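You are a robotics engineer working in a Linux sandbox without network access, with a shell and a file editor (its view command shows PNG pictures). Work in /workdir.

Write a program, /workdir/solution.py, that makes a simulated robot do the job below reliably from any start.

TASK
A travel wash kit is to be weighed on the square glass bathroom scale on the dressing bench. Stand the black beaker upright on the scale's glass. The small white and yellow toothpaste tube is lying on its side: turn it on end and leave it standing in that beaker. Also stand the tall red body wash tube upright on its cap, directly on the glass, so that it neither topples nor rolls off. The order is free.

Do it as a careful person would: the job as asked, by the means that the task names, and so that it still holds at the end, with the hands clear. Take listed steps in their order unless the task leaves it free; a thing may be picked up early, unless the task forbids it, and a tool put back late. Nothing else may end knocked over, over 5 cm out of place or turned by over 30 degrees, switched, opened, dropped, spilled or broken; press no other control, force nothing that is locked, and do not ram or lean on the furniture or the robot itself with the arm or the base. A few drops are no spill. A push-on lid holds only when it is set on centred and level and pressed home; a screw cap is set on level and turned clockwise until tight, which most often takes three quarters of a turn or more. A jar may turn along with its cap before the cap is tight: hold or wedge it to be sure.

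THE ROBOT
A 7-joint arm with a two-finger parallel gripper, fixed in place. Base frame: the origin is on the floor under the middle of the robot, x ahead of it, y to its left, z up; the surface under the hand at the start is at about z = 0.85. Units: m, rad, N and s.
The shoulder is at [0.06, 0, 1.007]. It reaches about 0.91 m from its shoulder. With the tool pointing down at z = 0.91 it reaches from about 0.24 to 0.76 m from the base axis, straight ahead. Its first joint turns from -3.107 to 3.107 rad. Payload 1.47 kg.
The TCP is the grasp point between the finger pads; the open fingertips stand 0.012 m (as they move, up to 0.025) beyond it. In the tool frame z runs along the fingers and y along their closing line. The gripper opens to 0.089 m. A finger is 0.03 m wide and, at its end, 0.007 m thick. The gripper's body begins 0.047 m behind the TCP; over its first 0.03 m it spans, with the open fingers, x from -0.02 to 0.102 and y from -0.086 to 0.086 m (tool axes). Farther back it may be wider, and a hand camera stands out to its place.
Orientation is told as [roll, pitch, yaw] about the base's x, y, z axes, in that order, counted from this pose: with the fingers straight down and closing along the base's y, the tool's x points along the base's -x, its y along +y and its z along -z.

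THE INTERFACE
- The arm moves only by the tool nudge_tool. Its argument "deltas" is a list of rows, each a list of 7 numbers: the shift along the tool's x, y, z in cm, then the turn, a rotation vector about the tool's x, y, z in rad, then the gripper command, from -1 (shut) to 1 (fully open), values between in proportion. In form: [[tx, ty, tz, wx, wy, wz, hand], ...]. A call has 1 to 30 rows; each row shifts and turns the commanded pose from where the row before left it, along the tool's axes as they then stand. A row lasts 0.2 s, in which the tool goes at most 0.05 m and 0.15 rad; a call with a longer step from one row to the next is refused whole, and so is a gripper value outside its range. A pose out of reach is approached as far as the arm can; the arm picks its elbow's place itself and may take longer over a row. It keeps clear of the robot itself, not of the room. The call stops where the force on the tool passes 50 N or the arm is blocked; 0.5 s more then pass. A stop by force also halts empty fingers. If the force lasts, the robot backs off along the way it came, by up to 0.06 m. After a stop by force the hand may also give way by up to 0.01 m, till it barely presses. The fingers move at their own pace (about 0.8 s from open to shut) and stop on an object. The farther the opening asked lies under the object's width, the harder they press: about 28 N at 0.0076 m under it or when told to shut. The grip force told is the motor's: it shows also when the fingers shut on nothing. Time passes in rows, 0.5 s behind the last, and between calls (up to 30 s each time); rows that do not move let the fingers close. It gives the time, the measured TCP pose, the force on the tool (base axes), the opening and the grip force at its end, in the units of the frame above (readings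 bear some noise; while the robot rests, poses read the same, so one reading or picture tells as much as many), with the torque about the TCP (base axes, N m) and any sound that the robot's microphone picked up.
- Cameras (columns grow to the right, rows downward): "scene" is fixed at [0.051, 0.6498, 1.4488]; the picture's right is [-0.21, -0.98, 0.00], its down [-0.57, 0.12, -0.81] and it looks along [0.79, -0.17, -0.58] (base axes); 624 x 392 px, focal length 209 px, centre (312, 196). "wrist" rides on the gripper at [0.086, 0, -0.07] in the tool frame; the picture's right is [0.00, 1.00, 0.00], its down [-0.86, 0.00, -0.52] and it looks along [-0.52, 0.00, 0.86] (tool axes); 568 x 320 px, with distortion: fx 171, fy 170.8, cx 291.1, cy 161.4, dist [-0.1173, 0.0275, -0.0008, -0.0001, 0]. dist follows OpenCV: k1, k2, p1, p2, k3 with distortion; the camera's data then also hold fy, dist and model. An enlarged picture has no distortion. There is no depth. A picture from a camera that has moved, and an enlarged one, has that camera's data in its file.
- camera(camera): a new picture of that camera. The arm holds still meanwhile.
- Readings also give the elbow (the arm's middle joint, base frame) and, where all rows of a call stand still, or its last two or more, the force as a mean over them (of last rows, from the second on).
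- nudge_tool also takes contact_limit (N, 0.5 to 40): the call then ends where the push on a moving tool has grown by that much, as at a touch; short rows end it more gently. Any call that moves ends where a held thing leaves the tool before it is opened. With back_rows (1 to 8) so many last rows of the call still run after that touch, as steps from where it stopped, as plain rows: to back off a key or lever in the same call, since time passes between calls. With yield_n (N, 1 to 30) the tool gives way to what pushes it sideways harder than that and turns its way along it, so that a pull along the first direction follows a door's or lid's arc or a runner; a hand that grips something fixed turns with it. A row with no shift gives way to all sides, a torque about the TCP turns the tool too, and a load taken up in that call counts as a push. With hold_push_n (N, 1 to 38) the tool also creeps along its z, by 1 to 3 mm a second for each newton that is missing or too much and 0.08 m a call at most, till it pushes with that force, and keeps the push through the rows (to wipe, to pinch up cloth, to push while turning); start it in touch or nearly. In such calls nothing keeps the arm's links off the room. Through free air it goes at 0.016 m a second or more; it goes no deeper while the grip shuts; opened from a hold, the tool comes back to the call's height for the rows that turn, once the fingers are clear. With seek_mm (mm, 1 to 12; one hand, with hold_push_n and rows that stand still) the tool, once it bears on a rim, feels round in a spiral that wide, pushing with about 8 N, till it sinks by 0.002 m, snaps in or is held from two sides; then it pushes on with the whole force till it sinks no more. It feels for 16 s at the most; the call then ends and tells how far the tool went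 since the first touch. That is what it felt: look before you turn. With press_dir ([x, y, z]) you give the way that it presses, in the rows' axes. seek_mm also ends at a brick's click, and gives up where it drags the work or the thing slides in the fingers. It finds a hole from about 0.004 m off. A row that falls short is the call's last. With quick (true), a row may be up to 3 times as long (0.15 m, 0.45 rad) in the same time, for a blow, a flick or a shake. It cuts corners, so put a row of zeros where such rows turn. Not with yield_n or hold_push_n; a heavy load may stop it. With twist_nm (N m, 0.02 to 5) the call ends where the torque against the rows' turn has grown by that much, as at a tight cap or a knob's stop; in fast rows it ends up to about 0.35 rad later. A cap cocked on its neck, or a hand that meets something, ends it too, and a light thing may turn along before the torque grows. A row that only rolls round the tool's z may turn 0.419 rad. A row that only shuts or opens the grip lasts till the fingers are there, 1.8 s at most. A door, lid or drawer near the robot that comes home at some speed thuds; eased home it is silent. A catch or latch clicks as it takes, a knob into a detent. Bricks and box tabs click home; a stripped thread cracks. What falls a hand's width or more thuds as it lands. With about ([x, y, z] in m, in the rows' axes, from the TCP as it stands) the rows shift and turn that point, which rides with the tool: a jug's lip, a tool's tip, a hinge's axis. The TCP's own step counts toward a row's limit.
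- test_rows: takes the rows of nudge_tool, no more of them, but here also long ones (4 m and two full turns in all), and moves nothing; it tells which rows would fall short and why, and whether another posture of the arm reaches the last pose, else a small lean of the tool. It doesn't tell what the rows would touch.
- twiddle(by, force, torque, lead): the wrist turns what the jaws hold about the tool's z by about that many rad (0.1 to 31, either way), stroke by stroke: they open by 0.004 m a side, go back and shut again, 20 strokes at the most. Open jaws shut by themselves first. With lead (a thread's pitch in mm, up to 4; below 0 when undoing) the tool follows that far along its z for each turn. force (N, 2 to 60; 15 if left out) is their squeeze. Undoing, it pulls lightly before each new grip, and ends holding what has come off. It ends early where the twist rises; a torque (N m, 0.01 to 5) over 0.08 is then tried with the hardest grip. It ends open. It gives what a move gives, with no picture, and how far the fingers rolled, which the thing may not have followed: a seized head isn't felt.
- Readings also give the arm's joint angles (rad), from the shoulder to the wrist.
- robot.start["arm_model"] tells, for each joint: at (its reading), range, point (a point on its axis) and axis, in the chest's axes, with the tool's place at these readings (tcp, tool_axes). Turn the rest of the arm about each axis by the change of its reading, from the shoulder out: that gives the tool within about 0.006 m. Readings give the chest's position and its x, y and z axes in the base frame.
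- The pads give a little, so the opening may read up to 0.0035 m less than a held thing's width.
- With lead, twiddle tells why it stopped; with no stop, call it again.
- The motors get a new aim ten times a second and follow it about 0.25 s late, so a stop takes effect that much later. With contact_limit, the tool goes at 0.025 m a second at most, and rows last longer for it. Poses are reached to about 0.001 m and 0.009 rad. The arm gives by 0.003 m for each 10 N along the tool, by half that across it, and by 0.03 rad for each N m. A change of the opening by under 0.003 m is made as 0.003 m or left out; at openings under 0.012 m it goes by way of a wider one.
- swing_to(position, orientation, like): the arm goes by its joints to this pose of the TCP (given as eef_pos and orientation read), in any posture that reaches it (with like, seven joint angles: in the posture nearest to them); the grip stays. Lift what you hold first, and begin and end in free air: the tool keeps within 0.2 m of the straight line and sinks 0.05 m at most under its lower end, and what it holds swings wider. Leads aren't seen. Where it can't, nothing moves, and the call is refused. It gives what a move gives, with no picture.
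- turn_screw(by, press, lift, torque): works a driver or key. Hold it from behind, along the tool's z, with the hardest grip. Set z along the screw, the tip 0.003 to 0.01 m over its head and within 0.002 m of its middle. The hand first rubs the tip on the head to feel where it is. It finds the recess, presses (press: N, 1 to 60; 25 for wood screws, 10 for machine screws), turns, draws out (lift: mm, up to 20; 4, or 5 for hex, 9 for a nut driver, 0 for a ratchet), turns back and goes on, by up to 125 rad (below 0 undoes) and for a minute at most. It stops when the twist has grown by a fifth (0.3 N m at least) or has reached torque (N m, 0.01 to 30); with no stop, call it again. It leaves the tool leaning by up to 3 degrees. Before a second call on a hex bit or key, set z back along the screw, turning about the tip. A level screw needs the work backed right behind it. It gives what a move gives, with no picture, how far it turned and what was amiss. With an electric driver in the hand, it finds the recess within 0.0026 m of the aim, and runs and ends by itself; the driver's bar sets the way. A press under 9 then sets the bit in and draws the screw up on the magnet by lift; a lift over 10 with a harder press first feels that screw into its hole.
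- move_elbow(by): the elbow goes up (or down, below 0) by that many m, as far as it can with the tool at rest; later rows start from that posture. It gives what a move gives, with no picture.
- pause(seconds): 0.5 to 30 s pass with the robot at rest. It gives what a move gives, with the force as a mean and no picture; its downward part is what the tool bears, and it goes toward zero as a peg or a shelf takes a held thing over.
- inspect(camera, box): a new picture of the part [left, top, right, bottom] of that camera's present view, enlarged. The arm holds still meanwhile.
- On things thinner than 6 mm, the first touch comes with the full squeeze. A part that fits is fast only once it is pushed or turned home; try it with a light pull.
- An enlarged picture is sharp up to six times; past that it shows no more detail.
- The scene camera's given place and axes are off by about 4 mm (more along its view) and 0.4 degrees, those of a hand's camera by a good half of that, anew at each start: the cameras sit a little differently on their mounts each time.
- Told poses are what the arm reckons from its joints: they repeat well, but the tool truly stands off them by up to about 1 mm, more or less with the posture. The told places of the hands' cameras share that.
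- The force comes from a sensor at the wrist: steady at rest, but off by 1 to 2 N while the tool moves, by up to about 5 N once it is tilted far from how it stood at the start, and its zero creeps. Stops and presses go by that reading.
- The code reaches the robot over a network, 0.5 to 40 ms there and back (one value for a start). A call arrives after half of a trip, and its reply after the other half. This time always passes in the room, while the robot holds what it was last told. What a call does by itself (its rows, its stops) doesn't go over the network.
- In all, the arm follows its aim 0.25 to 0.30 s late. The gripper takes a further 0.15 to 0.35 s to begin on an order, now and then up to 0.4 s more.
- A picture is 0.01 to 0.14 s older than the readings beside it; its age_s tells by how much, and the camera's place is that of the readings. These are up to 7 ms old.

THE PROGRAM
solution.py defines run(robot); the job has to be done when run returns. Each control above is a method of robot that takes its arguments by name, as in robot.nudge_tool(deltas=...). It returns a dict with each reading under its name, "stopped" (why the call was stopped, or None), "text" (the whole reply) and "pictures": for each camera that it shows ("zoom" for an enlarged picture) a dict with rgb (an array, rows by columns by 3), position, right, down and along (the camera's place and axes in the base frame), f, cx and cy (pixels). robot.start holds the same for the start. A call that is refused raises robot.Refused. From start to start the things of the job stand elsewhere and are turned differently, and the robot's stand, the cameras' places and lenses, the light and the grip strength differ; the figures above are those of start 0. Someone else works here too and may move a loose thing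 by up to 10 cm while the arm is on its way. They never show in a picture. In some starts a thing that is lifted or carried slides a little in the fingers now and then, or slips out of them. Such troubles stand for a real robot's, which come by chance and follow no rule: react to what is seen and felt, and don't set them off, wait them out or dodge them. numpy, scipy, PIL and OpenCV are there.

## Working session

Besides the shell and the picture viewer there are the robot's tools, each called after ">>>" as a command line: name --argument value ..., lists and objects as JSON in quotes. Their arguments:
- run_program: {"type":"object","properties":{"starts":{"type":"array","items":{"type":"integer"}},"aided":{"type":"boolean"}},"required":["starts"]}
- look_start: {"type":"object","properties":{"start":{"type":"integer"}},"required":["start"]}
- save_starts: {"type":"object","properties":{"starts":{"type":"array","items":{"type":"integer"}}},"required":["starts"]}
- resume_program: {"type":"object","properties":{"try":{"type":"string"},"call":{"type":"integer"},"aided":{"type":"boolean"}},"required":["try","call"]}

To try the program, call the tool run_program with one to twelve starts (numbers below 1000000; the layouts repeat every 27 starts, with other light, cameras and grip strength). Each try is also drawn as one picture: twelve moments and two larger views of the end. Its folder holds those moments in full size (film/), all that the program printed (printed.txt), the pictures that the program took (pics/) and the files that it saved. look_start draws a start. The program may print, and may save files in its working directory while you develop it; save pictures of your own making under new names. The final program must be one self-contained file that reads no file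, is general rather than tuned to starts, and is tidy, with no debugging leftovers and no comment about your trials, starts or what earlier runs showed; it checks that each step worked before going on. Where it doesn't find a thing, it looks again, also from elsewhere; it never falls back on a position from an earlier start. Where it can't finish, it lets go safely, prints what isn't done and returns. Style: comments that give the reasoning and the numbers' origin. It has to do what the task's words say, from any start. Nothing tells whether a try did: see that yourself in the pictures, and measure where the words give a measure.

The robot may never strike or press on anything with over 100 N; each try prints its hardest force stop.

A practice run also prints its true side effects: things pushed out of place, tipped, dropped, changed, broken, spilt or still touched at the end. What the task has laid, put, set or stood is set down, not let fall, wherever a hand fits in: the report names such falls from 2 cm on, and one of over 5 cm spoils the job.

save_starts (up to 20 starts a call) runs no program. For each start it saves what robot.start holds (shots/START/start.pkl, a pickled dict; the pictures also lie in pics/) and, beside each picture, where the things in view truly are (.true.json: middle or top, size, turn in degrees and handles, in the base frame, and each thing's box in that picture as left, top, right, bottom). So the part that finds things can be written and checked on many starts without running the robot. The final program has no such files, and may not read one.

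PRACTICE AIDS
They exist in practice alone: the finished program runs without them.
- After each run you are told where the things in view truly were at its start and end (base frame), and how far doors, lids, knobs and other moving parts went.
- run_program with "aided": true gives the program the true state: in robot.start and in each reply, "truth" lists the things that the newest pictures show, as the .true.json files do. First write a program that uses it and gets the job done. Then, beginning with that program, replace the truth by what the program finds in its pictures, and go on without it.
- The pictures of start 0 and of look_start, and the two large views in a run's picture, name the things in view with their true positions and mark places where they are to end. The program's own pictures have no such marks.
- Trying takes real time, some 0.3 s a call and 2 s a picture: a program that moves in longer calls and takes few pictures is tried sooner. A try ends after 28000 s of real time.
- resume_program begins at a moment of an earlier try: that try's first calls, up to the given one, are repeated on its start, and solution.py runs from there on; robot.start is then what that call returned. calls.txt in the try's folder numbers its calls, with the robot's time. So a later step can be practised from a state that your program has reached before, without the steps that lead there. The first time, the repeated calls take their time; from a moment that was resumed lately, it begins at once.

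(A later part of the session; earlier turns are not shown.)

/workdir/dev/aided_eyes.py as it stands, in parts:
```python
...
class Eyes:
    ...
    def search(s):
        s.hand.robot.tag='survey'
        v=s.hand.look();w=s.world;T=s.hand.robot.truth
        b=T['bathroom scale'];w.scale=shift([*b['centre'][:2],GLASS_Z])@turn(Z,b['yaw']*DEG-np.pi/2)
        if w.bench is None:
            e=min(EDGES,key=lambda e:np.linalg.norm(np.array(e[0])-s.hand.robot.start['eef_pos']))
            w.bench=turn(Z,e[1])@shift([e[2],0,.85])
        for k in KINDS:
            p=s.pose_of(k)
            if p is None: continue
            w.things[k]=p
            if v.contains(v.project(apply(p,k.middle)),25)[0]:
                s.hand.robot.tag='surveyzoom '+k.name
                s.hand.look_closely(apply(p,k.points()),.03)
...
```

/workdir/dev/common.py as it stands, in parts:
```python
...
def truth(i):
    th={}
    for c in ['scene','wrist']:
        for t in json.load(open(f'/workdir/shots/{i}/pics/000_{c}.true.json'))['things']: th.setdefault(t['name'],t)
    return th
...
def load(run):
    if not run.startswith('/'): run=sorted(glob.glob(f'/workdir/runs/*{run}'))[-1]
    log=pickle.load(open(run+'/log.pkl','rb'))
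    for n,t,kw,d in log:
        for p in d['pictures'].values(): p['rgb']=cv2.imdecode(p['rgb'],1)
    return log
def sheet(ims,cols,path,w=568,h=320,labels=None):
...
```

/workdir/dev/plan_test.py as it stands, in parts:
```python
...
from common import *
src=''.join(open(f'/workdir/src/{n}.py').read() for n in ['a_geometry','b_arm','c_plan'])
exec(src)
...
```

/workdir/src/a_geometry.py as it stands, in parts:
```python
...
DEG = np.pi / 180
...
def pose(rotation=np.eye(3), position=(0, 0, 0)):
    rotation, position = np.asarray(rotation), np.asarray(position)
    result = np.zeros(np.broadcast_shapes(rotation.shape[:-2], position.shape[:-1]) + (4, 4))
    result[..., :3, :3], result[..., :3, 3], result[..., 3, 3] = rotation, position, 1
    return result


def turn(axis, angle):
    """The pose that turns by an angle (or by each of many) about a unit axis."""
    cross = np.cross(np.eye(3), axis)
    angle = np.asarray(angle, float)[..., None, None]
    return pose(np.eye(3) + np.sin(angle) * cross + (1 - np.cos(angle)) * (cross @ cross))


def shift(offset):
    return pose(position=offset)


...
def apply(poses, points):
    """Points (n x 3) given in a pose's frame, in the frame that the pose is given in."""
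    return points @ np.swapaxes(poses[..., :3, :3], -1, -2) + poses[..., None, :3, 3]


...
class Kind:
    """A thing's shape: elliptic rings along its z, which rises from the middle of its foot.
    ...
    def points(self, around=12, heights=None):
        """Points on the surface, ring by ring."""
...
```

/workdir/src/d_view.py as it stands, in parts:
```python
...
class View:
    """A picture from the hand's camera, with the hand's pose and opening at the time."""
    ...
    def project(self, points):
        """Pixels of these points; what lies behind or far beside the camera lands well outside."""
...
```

View /workdir/v/a.png

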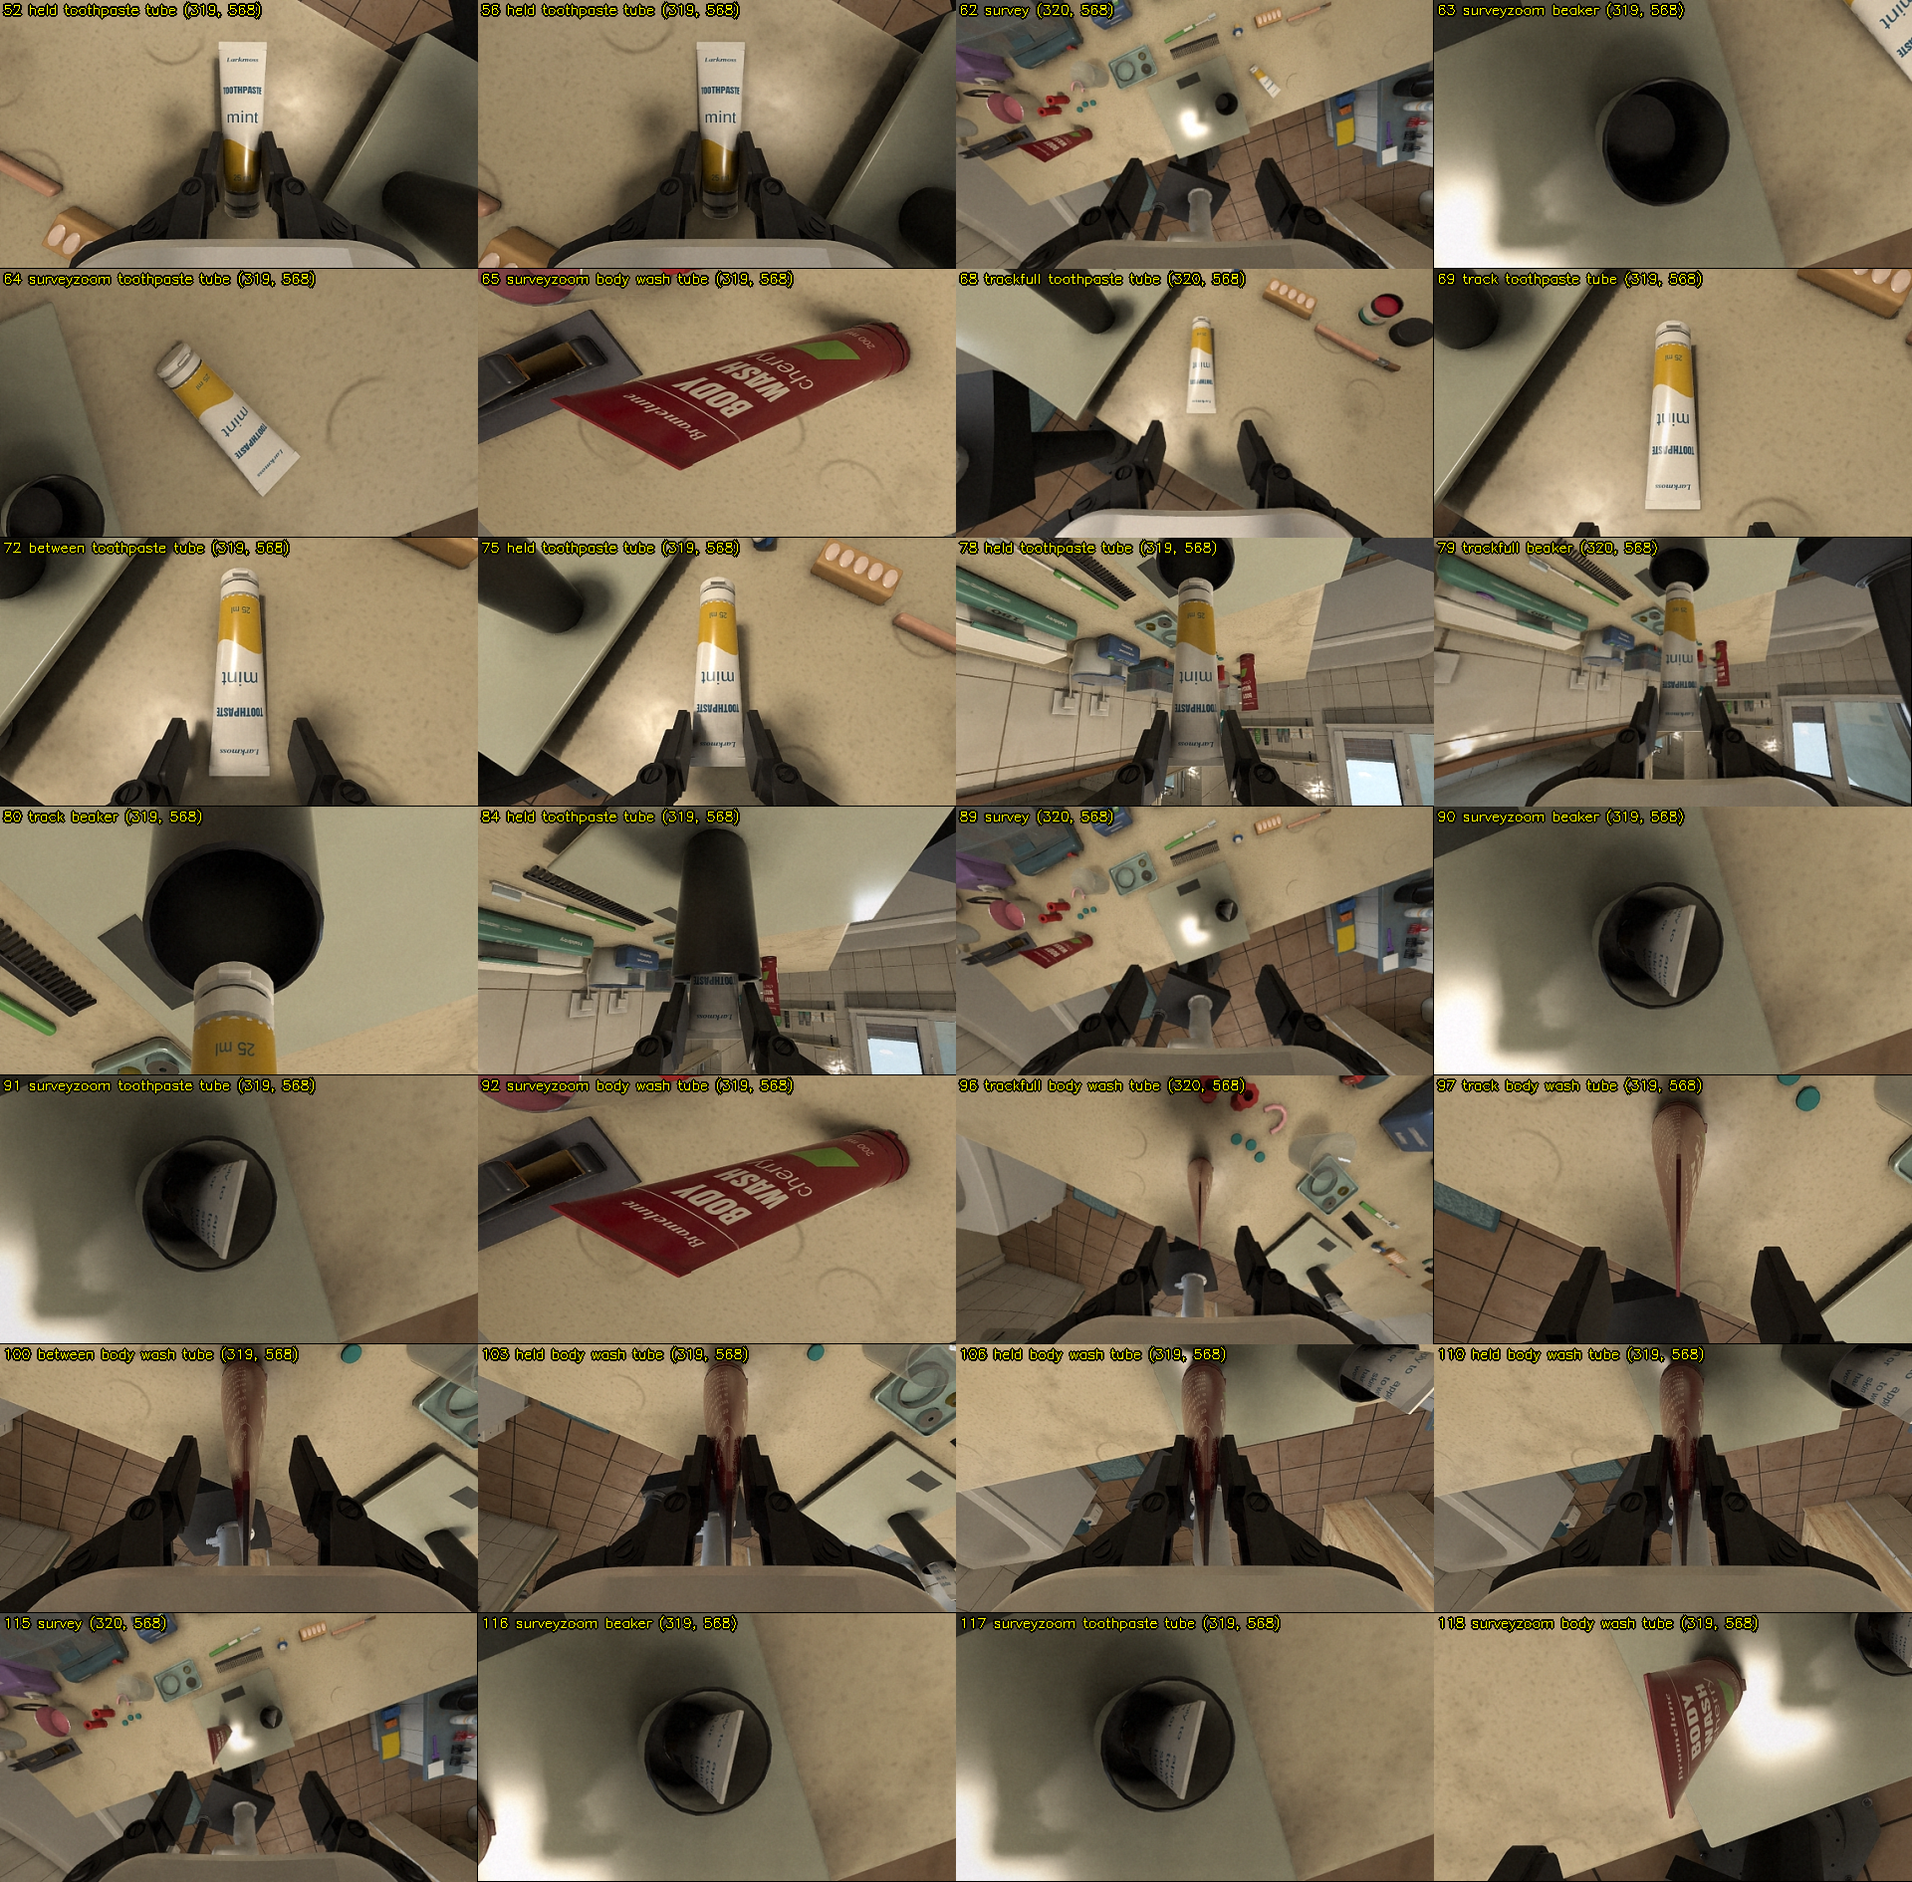

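```bash
cd /workdir/dev && cat > t3.py <<'E'
from common import *
log=pickle.load(open('/workdir/runs/003_start24/log.pkl','rb'))
ims=[];lab=[]
for i,(t,d) in enumerate(log):
    for c,p in d.get('pictures',{}).items():
        if c=='zoom':
            ims.append(p['rgb']);lab.append(f'{i} {t}')
print(len(ims))
sheet(ims[:20],4,'/workdir/v/a.png',480,270,lab)
for k,v in truth(24).items():
    if k in('beaker','toothpaste tube','body wash tube','bathroom scale'): print(v)
E
python t3.py
```

```text
13
{'name': 'beaker', 'centre': [0.344, -0.612, 0.898], 'size': [0.062, 0.059, 0.095], 'yaw': 85.0, 'tilt': 0, 'foot_top_z': [0.85, 0.945], 'box': [436, 327, 489, 369]}
{'name': 'bathroom scale', 'centre': [0.343, -0.177, 0.862], 'size': [0.275, 0.275, 0.025], 'yaw': -179.0, 'tilt': 0, 'foot_top_z': [0.85, 0.875], 'box': [261, 181, 383, 283]}
{'name': 'toothpaste tube', 'centre': [0.293, -0.404, 0.864], 'size': [0.123, 0.039, 0.028], 'yaw': 148.0, 'tilt': 1, 'foot_top_z': [0.849, 0.879], 'box': [339, 282, 389, 299]}
{'name': 'body wash tube', 'centre': [0.295, 0.098, 0.952], 'size': [0.074, 0.053, 0.189], 'yaw': -4.0, 'tilt': 0, 'foot_top_z': [0.858, 1.046], 'box': [243, 136, 271, 189]}
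```

View /workdir/v/a.png

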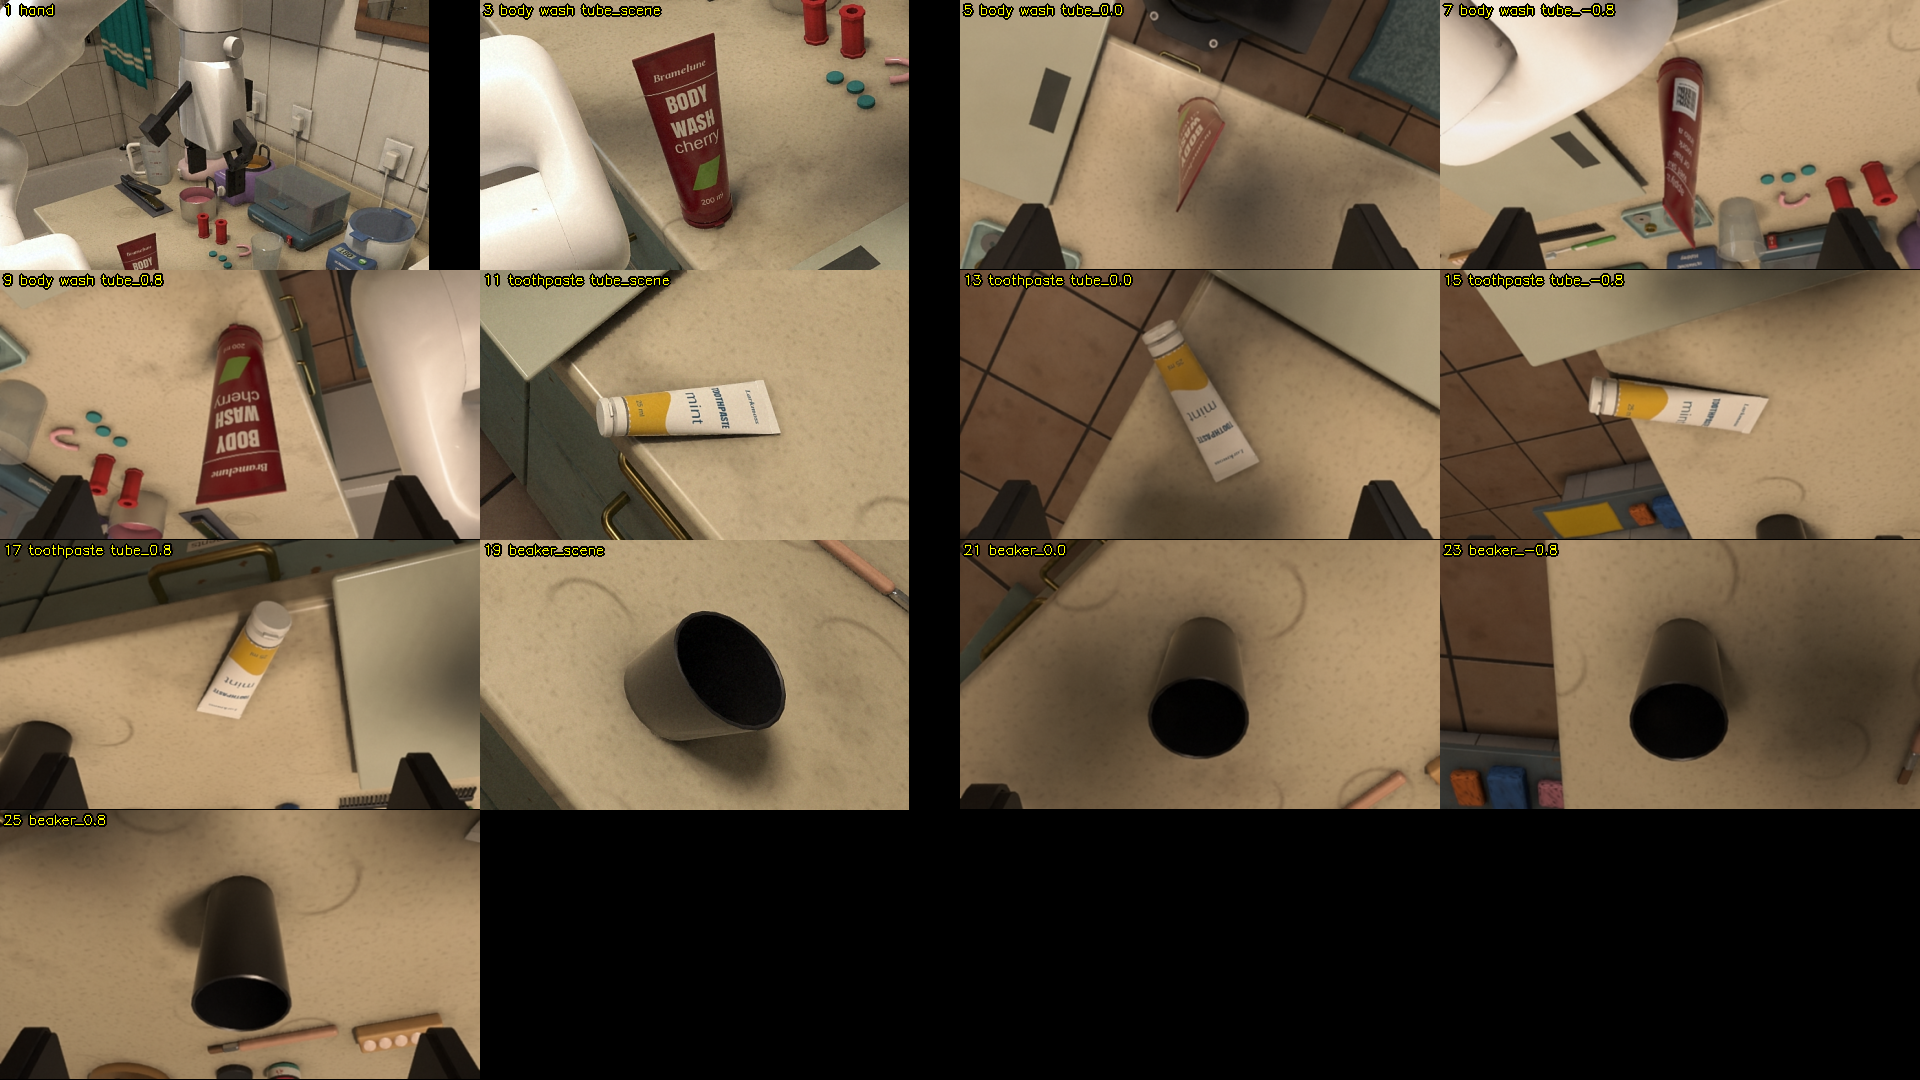

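```bash
cd /workdir/dev && cat > t4.py <<'E'
from common import *
import sys
np.set_printoptions(precision=3,suppress=True,linewidth=200)
for r in sys.argv[1:]:
    log=load(r);print(r)
    prev=1
    for i,(n,t,kw,d) in enumerate(log):
        g=kw.get('deltas',[[1]*7])[-1][6] if n=='nudge_tool' else None
        if g is not None: prev=g
        if prev<-.9 and n!='camera':
            tr=[(k[:5],v['centre'],v['tilt']) for k,v in d['truth'].items() if k in t]
            if n=='nudge_tool' and 'tooth' not in t: continue
            if 'tooth' in t: print(i,n[:5],d.get('t'),d.get('eef_pos'),d.get('opening'),len(kw.get('deltas',[])),str(d.get('stopped'))[:25],tr if n=='inspect' else '')
E
python t4.py start51 start28; cat ../runs/005_start51/printed.txt | cut -c1-150 | head -50
```

```text
start51
58 nudge 65.1 [0.3461, -0.5062, 0.8866] 0.0 1 None 
75 nudge 84.6 [0.3449, -0.5077, 0.886] 0.0 1 None 
91 nudge 104.1 [0.2902, -0.4666, 0.8775] 0.0308 1 None 
92 nudge 105.7 [0.2901, -0.4664, 0.9173] 0.0308 5 None 
93 inspe None None None 0 None [('tooth', [0.304, -0.481, 0.904], 1)]
94 nudge 112.3 [0.393, -0.4532, 0.9119] 0.0308 30 None 
95 nudge 116.5 [0.4475, -0.4572, 0.9092] 0.0308 18 None 
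96 inspe None None None 0 None [('tooth', [0.427, -0.457, 0.896], 0)]
97 nudge 117.2 [0.4474, -0.4574, 0.908] 0.0301 1 None 
98 nudge 117.8 [0.4475, -0.457, 0.9049] 0.0032 5 stopped in row 1: the hel 
114 nudge 136.5 [0.356, -0.4568, 0.8809] 0.0367 1 None 
115 nudge 138.2 [0.3556, -0.4559, 0.9216] 0.0367 6 None 
116 inspe None None None 0 None [('tooth', [0.404, -0.444, 0.904], 1)]
117 nudge 144.9 [0.329, -0.322, 1.058] 0.0367 30 None 
118 nudge 149.0 [0.3362, -0.268, 1.1114] 0.0367 18 None 
119 inspe None None None 0 None [('tooth', [0.345, -0.252, 1.061], 89)]
125 inspe None None None 0 None [('tooth', [0.345, -0.252, 0.95], 90)]
start28
51 nudge 52.8 [0.7248, -0.2405, 0.8811] 0.0367 1 None 
52 nudge 54.4 [0.7242, -0.2407, 0.9214] 0.0367 5 None 
53 inspe None None None 0 None [('tooth', [0.764, -0.207, 0.904], 1)]
54 nudge 58.0 [0.6558, -0.1458, 0.9733] 0.0 30 stopped in row 15: the he 
69 nudge 74.3 [0.7006, -0.15, 0.9233] 0.0 1 None 
85 nudge 89.3 [0.7007, -0.1497, 0.9241] 0.0 1 None 
101 nudge 106.3 [0.7023, -0.15, 0.9242] 0.0 1 None 
117 nudge 123.0 [0.702, -0.1503, 0.9234] 0.0 1 None 
133 nudge 139.6 [0.7014, -0.1491, 0.9239] 0.0 1 None 
149 nudge 157.0 [0.7012, -0.1495, 0.9237] 0.0 1 None 
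165 nudge 173.7 [0.7015, -0.1497, 0.9236] 0.0 1 None 
181 nudge 190.6 [0.7017, -0.1492, 0.9225] 0.0 1 None 
197 nudge 207.5 [0.7017, -0.1501, 0.9232] 0.0 1 None 
213 nudge 225.7 [0.7011, -0.1503, 0.9232] 0.0 1 None 
229 nudge 241.1 [0.7008, -0.1502, 0.9226] 0.0 1 None 
245 nudge 256.7 [0.7012, -0.1491, 0.9237] 0.0 1 None 
  held beaker off(mm) [  0.  -1. -10.] tilt 0 op 0.0599
  held beaker off(mm) [  0.   1. -11.] tilt 0 op 0.0599
   [32 nudge_tool t=40.3] stopped in row 2: the force on the tool changed by as much as was asked; the commanded pose now lies on the row's line, as f
  held beaker off(mm) [  1.   0. -10.] tilt 0 op 0.0599
set down beaker 0.0108 0.04899845716642015 stopped in row 2: the force on the tool changed by as much as was asked; the commanded pose now lies on the
The toothpaste tube is not between the fingers; looking again.
Setback: the toothpaste tube is not in the fingers.
Setback: the toothpaste tube is not in the fingers.
  held toothpaste tube off(mm) [ 1. -0.  1.] tilt 1 op 0.0308
  held toothpaste tube off(mm) [-1.  0.  1.] tilt 0 op 0.0308
   [98 nudge_tool t=117.8] stopped in row 1: the held thing left the tool; the commanded pose is now the measured one
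Setback: the toothpaste tube is not in the fingers.
  held toothpaste tube off(mm) [-2. -1. -0.] tilt 1 op 0.0367
  held toothpaste tube off(mm) [-0.  1.  1.] tilt 89 op 0.0367
  held toothpaste tube off(mm) [-0.  0.  1.] tilt 90 op 0.0367
set down toothpaste tube -0.0019 0.0020000000000000018 None
  held body wash tube off(mm) [ 0. -0.  1.] tilt 0 op 0.0212
  held body wash tube off(mm) [ 0. -0. -0.] tilt 0 op 0.0212
   [149 nudge_tool t=186.7] stopped in row 10: the force on the tool changed by as much as was asked; the commanded pose now lies on the row's line, a
  held body wash tube off(mm) [0. 0. 0.] tilt 0 op 0.0212
set down body wash tube -0.0002 0.13792611410109934 stopped in row 10: the force on the tool changed by as much as was asked; the commanded pose now l
Done.
real 323s
```

```bash
cd /workdir/dev && cat > t4.py <<'E'
from common import *
import sys
for r in ['start28','start31','start37','start51']:
    log=load(r);print(r);last={}
    for i,(n,t,kw,d) in enumerate(log):
        if t=='survey' and n=='camera':
            for k,v in d['truth'].items():
                if k in('toothpaste tube','beaker'):
                    s=(v['centre'],v['yaw'],v['tilt'],v['foot_top_z'])
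                    if last.get(k)!=s: print('  ',i,k[:6],*s)
                    last[k]=s
E
python t4.py
```

```text
start28
   4 beaker [0.682, -0.004, 0.898] 91.0 0 [0.85, 0.945]
   4 toothp [0.764, -0.207, 0.864] 40.0 1 [0.849, 0.879]
   39 beaker [0.545, 0.086, 0.923] 104.0 0 [0.875, 0.97]
   58 toothp [0.701, -0.15, 0.854] 8.0 168 [0.828, 0.881]
start31
   4 beaker [0.653, -0.117, 0.898] 69.0 0 [0.85, 0.945]
   4 toothp [0.818, -0.155, 0.864] 146.0 1 [0.849, 0.879]
   39 beaker [0.545, 0.155, 0.923] 104.0 0 [0.875, 0.97]
   66 toothp [0.693, 0.019, 0.864] -74.0 1 [0.849, 0.879]
   93 toothp [0.544, 0.149, 0.947] 93.0 95 [0.884, 1.009]
start37
   3 beaker [0.751, -0.041, 0.898] -46.0 0 [0.85, 0.945]
   3 toothp [0.839, -0.228, 0.864] 145.0 1 [0.849, 0.879]
   36 beaker [0.534, 0.134, 0.923] -29.0 0 [0.875, 0.97]
   62 toothp [0.661, 0.026, 0.864] 75.0 1 [0.849, 0.879]
   89 toothp [0.537, 0.127, 0.947] 105.0 95 [0.884, 1.009]
start51
   3 beaker [0.344, -0.612, 0.898] 85.0 0 [0.85, 0.945]
   3 toothp [0.293, -0.404, 0.864] 148.0 1 [0.849, 0.879]
   37 beaker [0.345, -0.252, 0.923] -148.0 0 [0.875, 0.97]
   63 toothp [0.305, -0.48, 0.864] 137.0 1 [0.849, 0.879]
   80 toothp [0.304, -0.481, 0.864] 133.0 1 [0.849, 0.879]
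   102 toothp [0.405, -0.444, 0.864] 14.0 1 [0.849, 0.879]
   130 toothp [0.342, -0.256, 0.947] 60.0 95 [0.884, 1.009]
```

```bash
cd /workdir/dev && cat > shapefit.py <<'E'
from common import *
import sys
exec(''.join(open(f'/workdir/src/{n}.py').read() for n in ['a_geometry','b_arm','c_plan','d_view']))
np.set_printoptions(precision=4,suppress=True,linewidth=160)
def edge_field(rgb):
    l=np.log(cv2.GaussianBlur(rgb.astype('f4'),(0,0),1.0)+12)
    f=np.dstack([l.mean(2),2*(l[...,0]-l[...,1]),2*(l[...,1]-l[...,2])])
    g=(cv2.Sobel(f,-1,1,0)+1j*cv2.Sobel(f,-1,0,1))/8
    g=np.take_along_axis(g,np.abs(g).argmax(2)[...,None],2)[...,0]
    r=cv2.Canny((g.real*1e4).astype('i2'),(g.imag*1e4).astype('i2'),150,150,L2gradient=True)>0
    v=r*np.minimum(np.abs(g)/.06,1)*(g/(np.abs(g)+1e-9))**2
    return np.dstack([v.real,v.imag]).astype('f4')
def outline(px,count):
    h=cv2.convexHull(px.astype('f4'))[:,0];c=np.vstack([h,h[:1]])
    al=np.concatenate([[0],np.cumsum(np.linalg.norm(np.diff(c,axis=0),axis=1))]);at=np.linspace(0,al[-1],count+1)
    return np.stack([np.interp(at,al,c[:,0]),np.interp(at,al,c[:,1])],-1)
def support(F,o):
    m=((o[1:]+o[:-1])/2).astype('f4');d=np.diff(o,axis=0);n=(d[:,1]-1j*d[:,0]);n=(n/np.abs(n))**2
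    v=cv2.remap(F,m[None,:,0],m[None,:,1],1)[0]
    return np.clip(v[:,0]*n.real+v[:,1]*n.imag,0,1).mean()
name=sys.argv[1]
groups=[]
for r in ['start28','start31','start37','start51']:
    log=load(r);G={};tool=None
    for i,(n,t,kw,d) in enumerate(log):
        if n=='inspect' and t in('surveyzoom '+name,'track '+name) and name in d['truth']:
            tr=d['truth'][name]
            if tr['tilt']>5: continue
            G.setdefault((tuple(tr['centre']),tr['yaw']),[]).append(View(d['pictures']['zoom'],None,0))
    for k,v in G.items():
        u=[]
        for x in v:
            if all(np.linalg.norm(x.position-y.position)>.02 for y in u): u.append(x)
        if len(u)>=2: groups.append((k,u))
print([len(g[1]) for g in groups])
for k,u in groups:
    for v in u:
        F=edge_field(v.rgb);v.F={s:cv2.GaussianBlur(F,(0,0),s)*s*2.5 for s in(6,3,1.5)}
if name=='toothpaste tube':
    H=[0,.02,.04,.07,.1,.122,1]
    s0=np.array([.131,6*DEG*.05,.0135,.014,.0145,.016,.018,.0195,.0195,.013,.010,.005,.001])
    def kind(s): return Kind('',tuple(zip(H[:-1]+[s[0]],s[2:9],[s[2],s[3],*s[9:13],.0005])),0,0)
    def P(s,k,q):
        c,y=k;y=y*DEG+q[3]/.05
        return shift(np.array(c)+q[:3]+[0,0,-.004])@turn(Z,y+np.pi)@turn(Y,s[1]/.05)@pose(np.column_stack([Y,Z,X]),(-s[0]/2,0,0))
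elif name=='body wash tube':
    H=[0,.025,.06,.1,.15,.185,1]
    s0=np.array([.196,0,.025,.025,.027,.03,.034,.037,.037,.023,.018,.009,.001])
    def kind(s): return Kind('',tuple(zip(H[:-1]+[s[0]],s[2:9],[s[2],s[3],*s[9:13],.0007])),0,0)
    def P(s,k,q):
        c,y=k;return shift([c[0]+q[0],c[1]+q[1],c[2]-.102+q[2]*.3])@turn(Z,y*DEG+q[3]/.05)
else:
    s0=np.array([.095,.0245,.027,.03])
    def kind(s): return Kind('',((0,s[1],s[1]),(.05,s[2],s[2]),(s[0],s[3],s[3])),0,0)
    def P(s,k,q):
        c,y=k;return shift([c[0]+q[0],c[1]+q[1],c[2]-.048+q[2]*.3])
def sc(s,g,q,sig):
    pts=apply(P(s,g[0],q),kind(s).points(24))
    return sum(support(v.F[sig],outline(v.project(pts),200)) for v in g[1])
rng=np.random.default_rng(0)
def cem(f,x,sd,n=40,it=4):
    for _ in range(it):
        c=x+sd*rng.standard_normal((n,len(x)));c[0]=x
        v=np.array([f(z) for z in c]);x=c[np.argsort(-v)[:n//6]].mean(0);sd=sd*.7
    return x
s=s0.copy();Q=np.zeros((len(groups),4))
for sig,sd in((6,.002),(3,.0012),(3,.001),(1.5,.0007),(1.5,.0005),(1.5,.0004)):
    for i,g in enumerate(groups): Q[i]=cem(lambda q:sc(s,g,q,sig),Q[i],sd,60,5)
    if sig<6: s=cem(lambda z:sum(sc(z,g,q,sig) for g,q in zip(groups,Q)),s,sd*.6,60,6)
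    print(sig,sum(sc(s,g,q,sig) for g,q in zip(groups,Q))/sum(len(g[1]) for g in groups))
print(np.array(kind(s).rings).T,s[1]/.05/DEG);print(Q*1000)
ims=[]
for g,q in zip(groups,Q):
    if name[0]=='t': print(apply(P(s,g[0],q),np.array([[0,0,0],[0,0,s[0]]]))[:,2])
    for v in g[1]:
        im=v.rgb.copy();o=outline(v.project(apply(P(s,g[0],q),kind(s).points(24))),70)
        for p in o: cv2.circle(im,tuple((p*16).astype(int)),12,(0,255,255),-1,16,4)
        ims.append(im)
sheet(ims[:12],3,'/workdir/v/a.png')
E
python shapefit.py "toothpaste tube"
```

```text
[4, 5, 2, 4, 2, 4, 2, 2, 2, 2]
6 0.8918446642742605
3 0.8738998365455766
3 0.8801523156301724
1.5 0.7556534987640788
1.5 0.7590600485188
1.5 0.7600538113898606
[[0.     0.02   0.04   0.07   0.1    0.122  0.1304]
 [0.0129 0.0134 0.0145 0.016  0.0188 0.02   0.0198]
 [0.0129 0.0134 0.012  0.01   0.0035 0.0011 0.0005]] 5.216526671579898
[[ 1.7082 -0.0498 -4.9362  0.1408]
 [ 0.7512  1.7321  0.08   -0.1608]
 [ 0.3207  2.2296 -4.5104  0.4674]
 [ 2.5446 -3.4021 -3.3632 -0.1763]
 [-0.0459 -1.0668  1.6957 -0.5241]
 [ 0.9263 -8.4092 -4.1204  0.5192]
 [-1.0205 -6.0285 -2.5968  0.8526]
 [ 2.2188 -8.1778 -0.6819  0.1923]
 [ 0.6387 -6.4791 -0.9686  0.0881]
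 [ 2.8761 -4.8616  6.8396  0.0577]]
[0.861  0.8491]
[0.866  0.8542]
[0.8614 0.8496]
[0.8626 0.8507]
[0.8676 0.8558]
[0.8618 0.85  ]
[0.8633 0.8515]
[0.8652 0.8534]
[0.865  0.8531]
[0.8728 0.8609]
```

View /workdir/v/a.png

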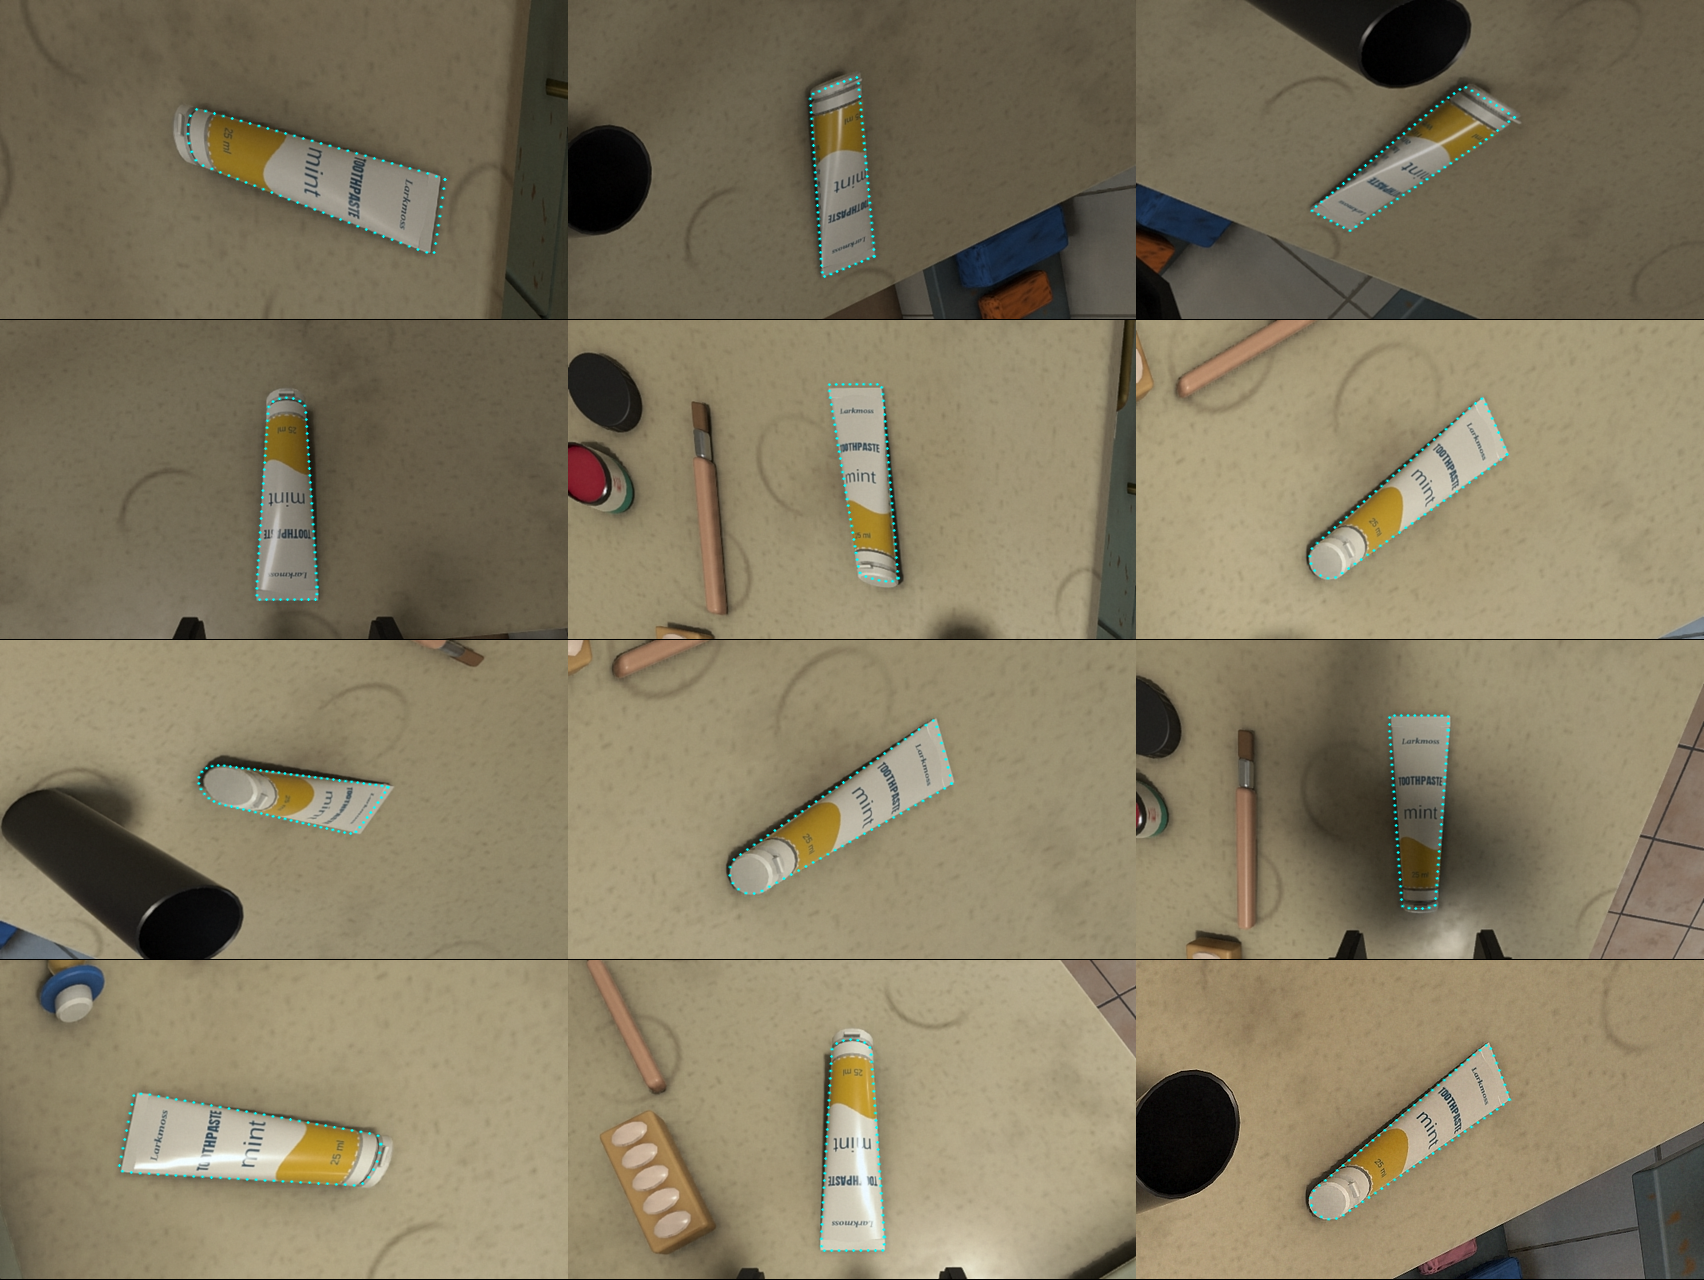

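```bash
cd /workdir/dev && sed -i 's/s0=np.array(\[.131,6\*DEG/s0=np.array([.135,6*DEG/; s/return shift(np.array(c)+q\[:3\]+\[0,0,-.004\])@turn(Z,y+np.pi)/return shift(np.array(c)+q[:3]*[1,1,.3]+[0,0,-.005]+.006*level(y))@turn(Z,y+np.pi)/; s/H=\[0,.02,.04,.07,.1,.122,1\]/H=[0,.02,.04,.07,.1,.126,1]/; s/for sig,sd in((6,.002),(3,.0012)/for sig,sd in((3,.0012)/' shapefit.py && python shapefit.py "toothpaste tube"
```

```text
[4, 5, 2, 4, 2, 4, 2, 2, 2, 2]
3 0.7680846621293015
3 0.8064417925858957
1.5 0.6790567157706892
1.5 0.6919202055540228
1.5 0.6965243704444136
[[0.     0.02   0.04   0.07   0.1    0.126  0.1339]
 [0.0125 0.0132 0.0138 0.0164 0.0171 0.0199 0.0199]
 [0.0125 0.0132 0.0122 0.0097 0.006  0.0005 0.0005]] 5.840902777728433
[[ -1.774   -2.6704 -10.0286   0.419 ]
 [  5.8868  -1.6686   2.6735  -0.0535]
 [ -1.0699   5.6846  -0.3024   0.3381]
 [  5.5925  -4.6699  -1.5879  -0.4586]
 [ -0.9623  -4.8971   4.1154  -0.3205]
 [  0.0194  -4.9032  -1.8642  -0.2457]
 [ -2.7194  -4.5965  -2.9056   0.716 ]
 [ -1.2362  -5.583    0.1154   0.2084]
 [  1.0833  -7.1322  -0.3205   0.0512]
 [ -3.8815  -8.7587   2.3506  -0.3892]]
[0.8628 0.8492]
[0.8666 0.853 ]
[0.8657 0.8521]
[0.8653 0.8517]
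[0.867  0.8534]
[0.8653 0.8516]
[0.8649 0.8513]
[0.8658 0.8522]
[0.8657 0.8521]
[0.8665 0.8529]
```

View /workdir/v/a.png

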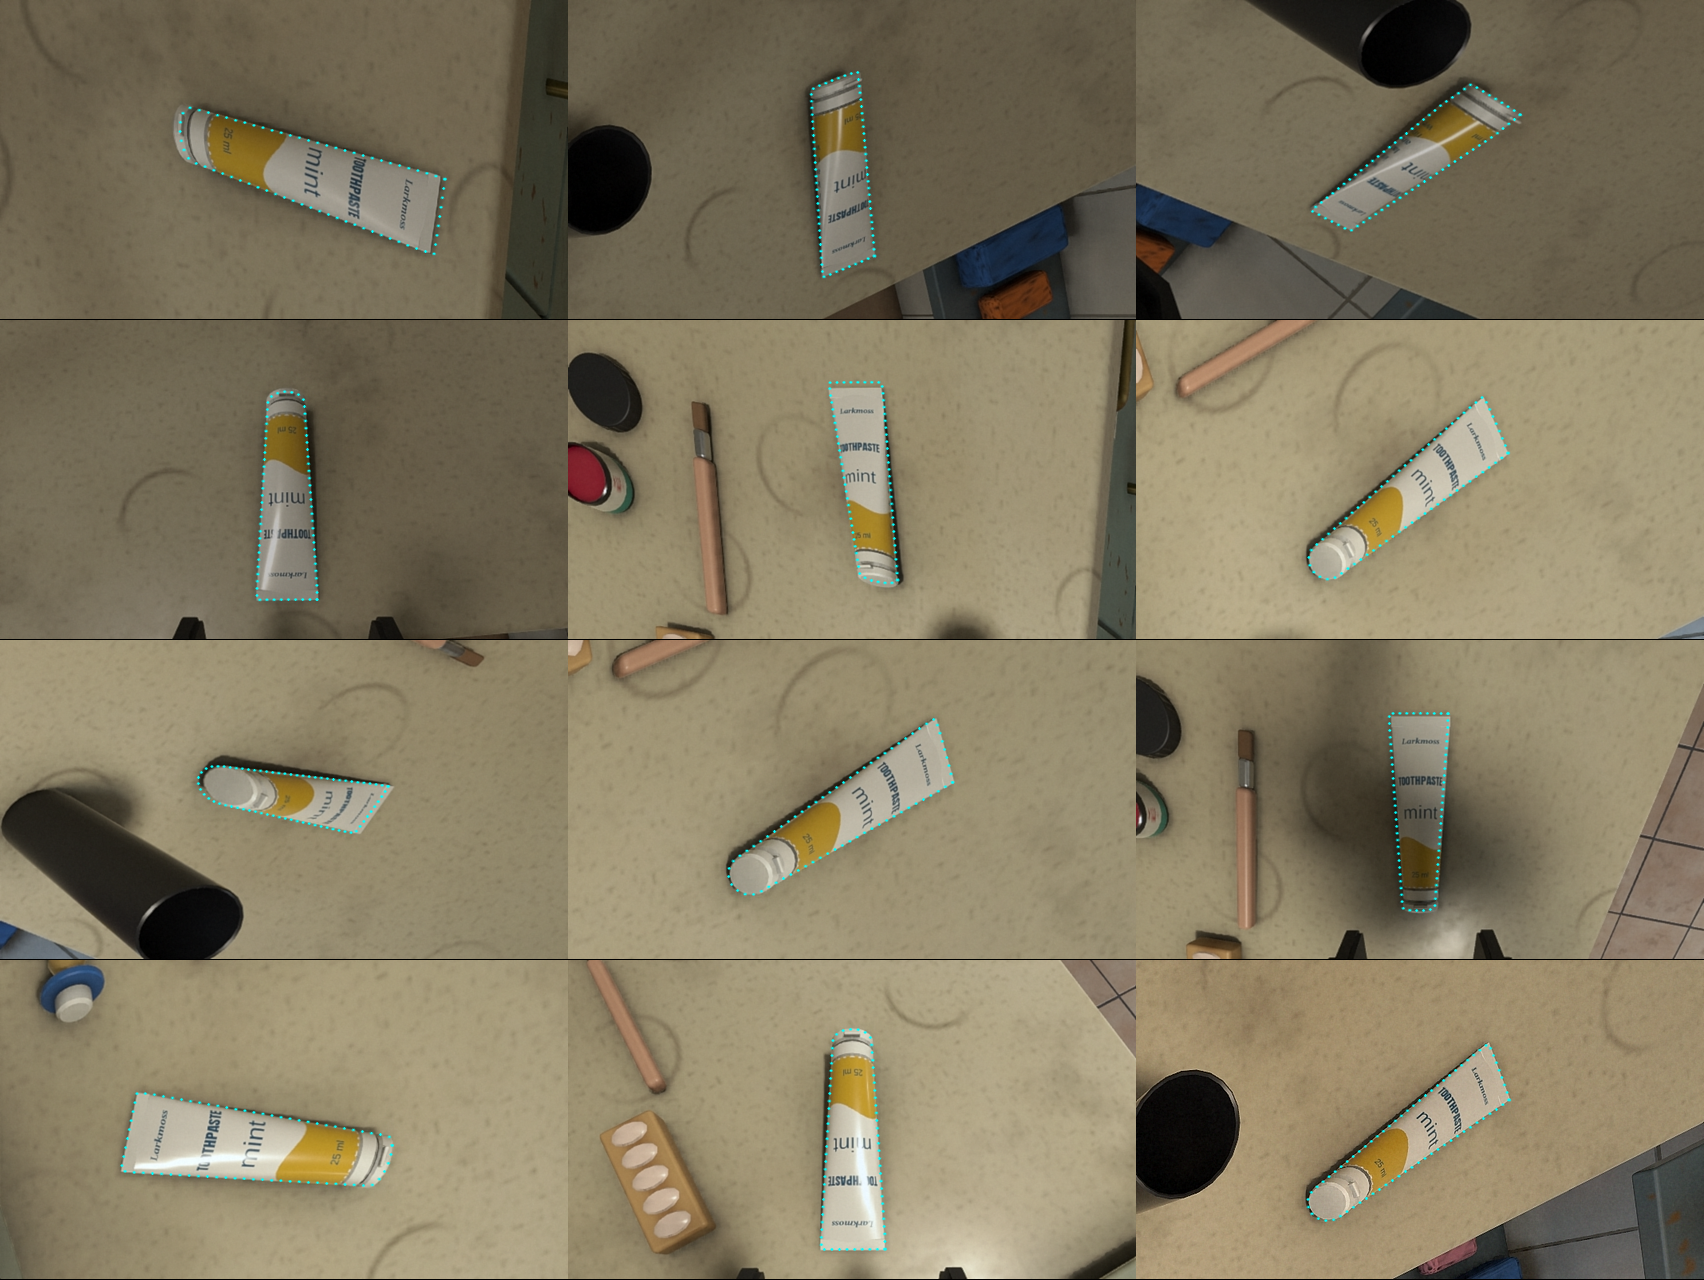

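```bash
cd /workdir/dev && python shapefit.py beaker | head -9 && sed -i 's/s0=np.array(\[.196,0,/s0=np.array([.201,0,/; s/H=\[0,.025,.06,.1,.15,.185,1\]/H=[0,.025,.06,.1,.15,.19,1]/' shapefit.py && python shapefit.py "body wash tube"
```

```text
[4, 4, 2, 4, 2, 3, 2]
3 0.8158379972758686
3 0.8465996472368607
1.5 0.6507049163545441
1.5 0.6549801669081993
1.5 0.6573929665728906
[[0.     0.05   0.0954]
 [0.0243 0.0267 0.0301]
 [0.0243 0.0267 0.0301]] 27.90239473330182
[3, 5, 4, 5]
3 0.7710273494618971
3 0.7784969526854874
1.5 0.6187381628452049
1.5 0.6213163667855488
1.5 0.6244848854052675
[[0.     0.025  0.06   0.1    0.15   0.19   0.2014]
 [0.0246 0.0258 0.0267 0.0302 0.0339 0.0363 0.0373]
 [0.0246 0.0258 0.0208 0.0151 0.0076 0.0006 0.0007]] 0.1196056462174585
[[ 0.2985  1.3977  2.543  -0.0372]
 [-1.411  -0.3912 -2.8225 -0.6421]
 [-0.8977  3.0717  5.3515  0.4969]
 [ 3.4185 -3.4396 -4.1319  1.6823]]
```

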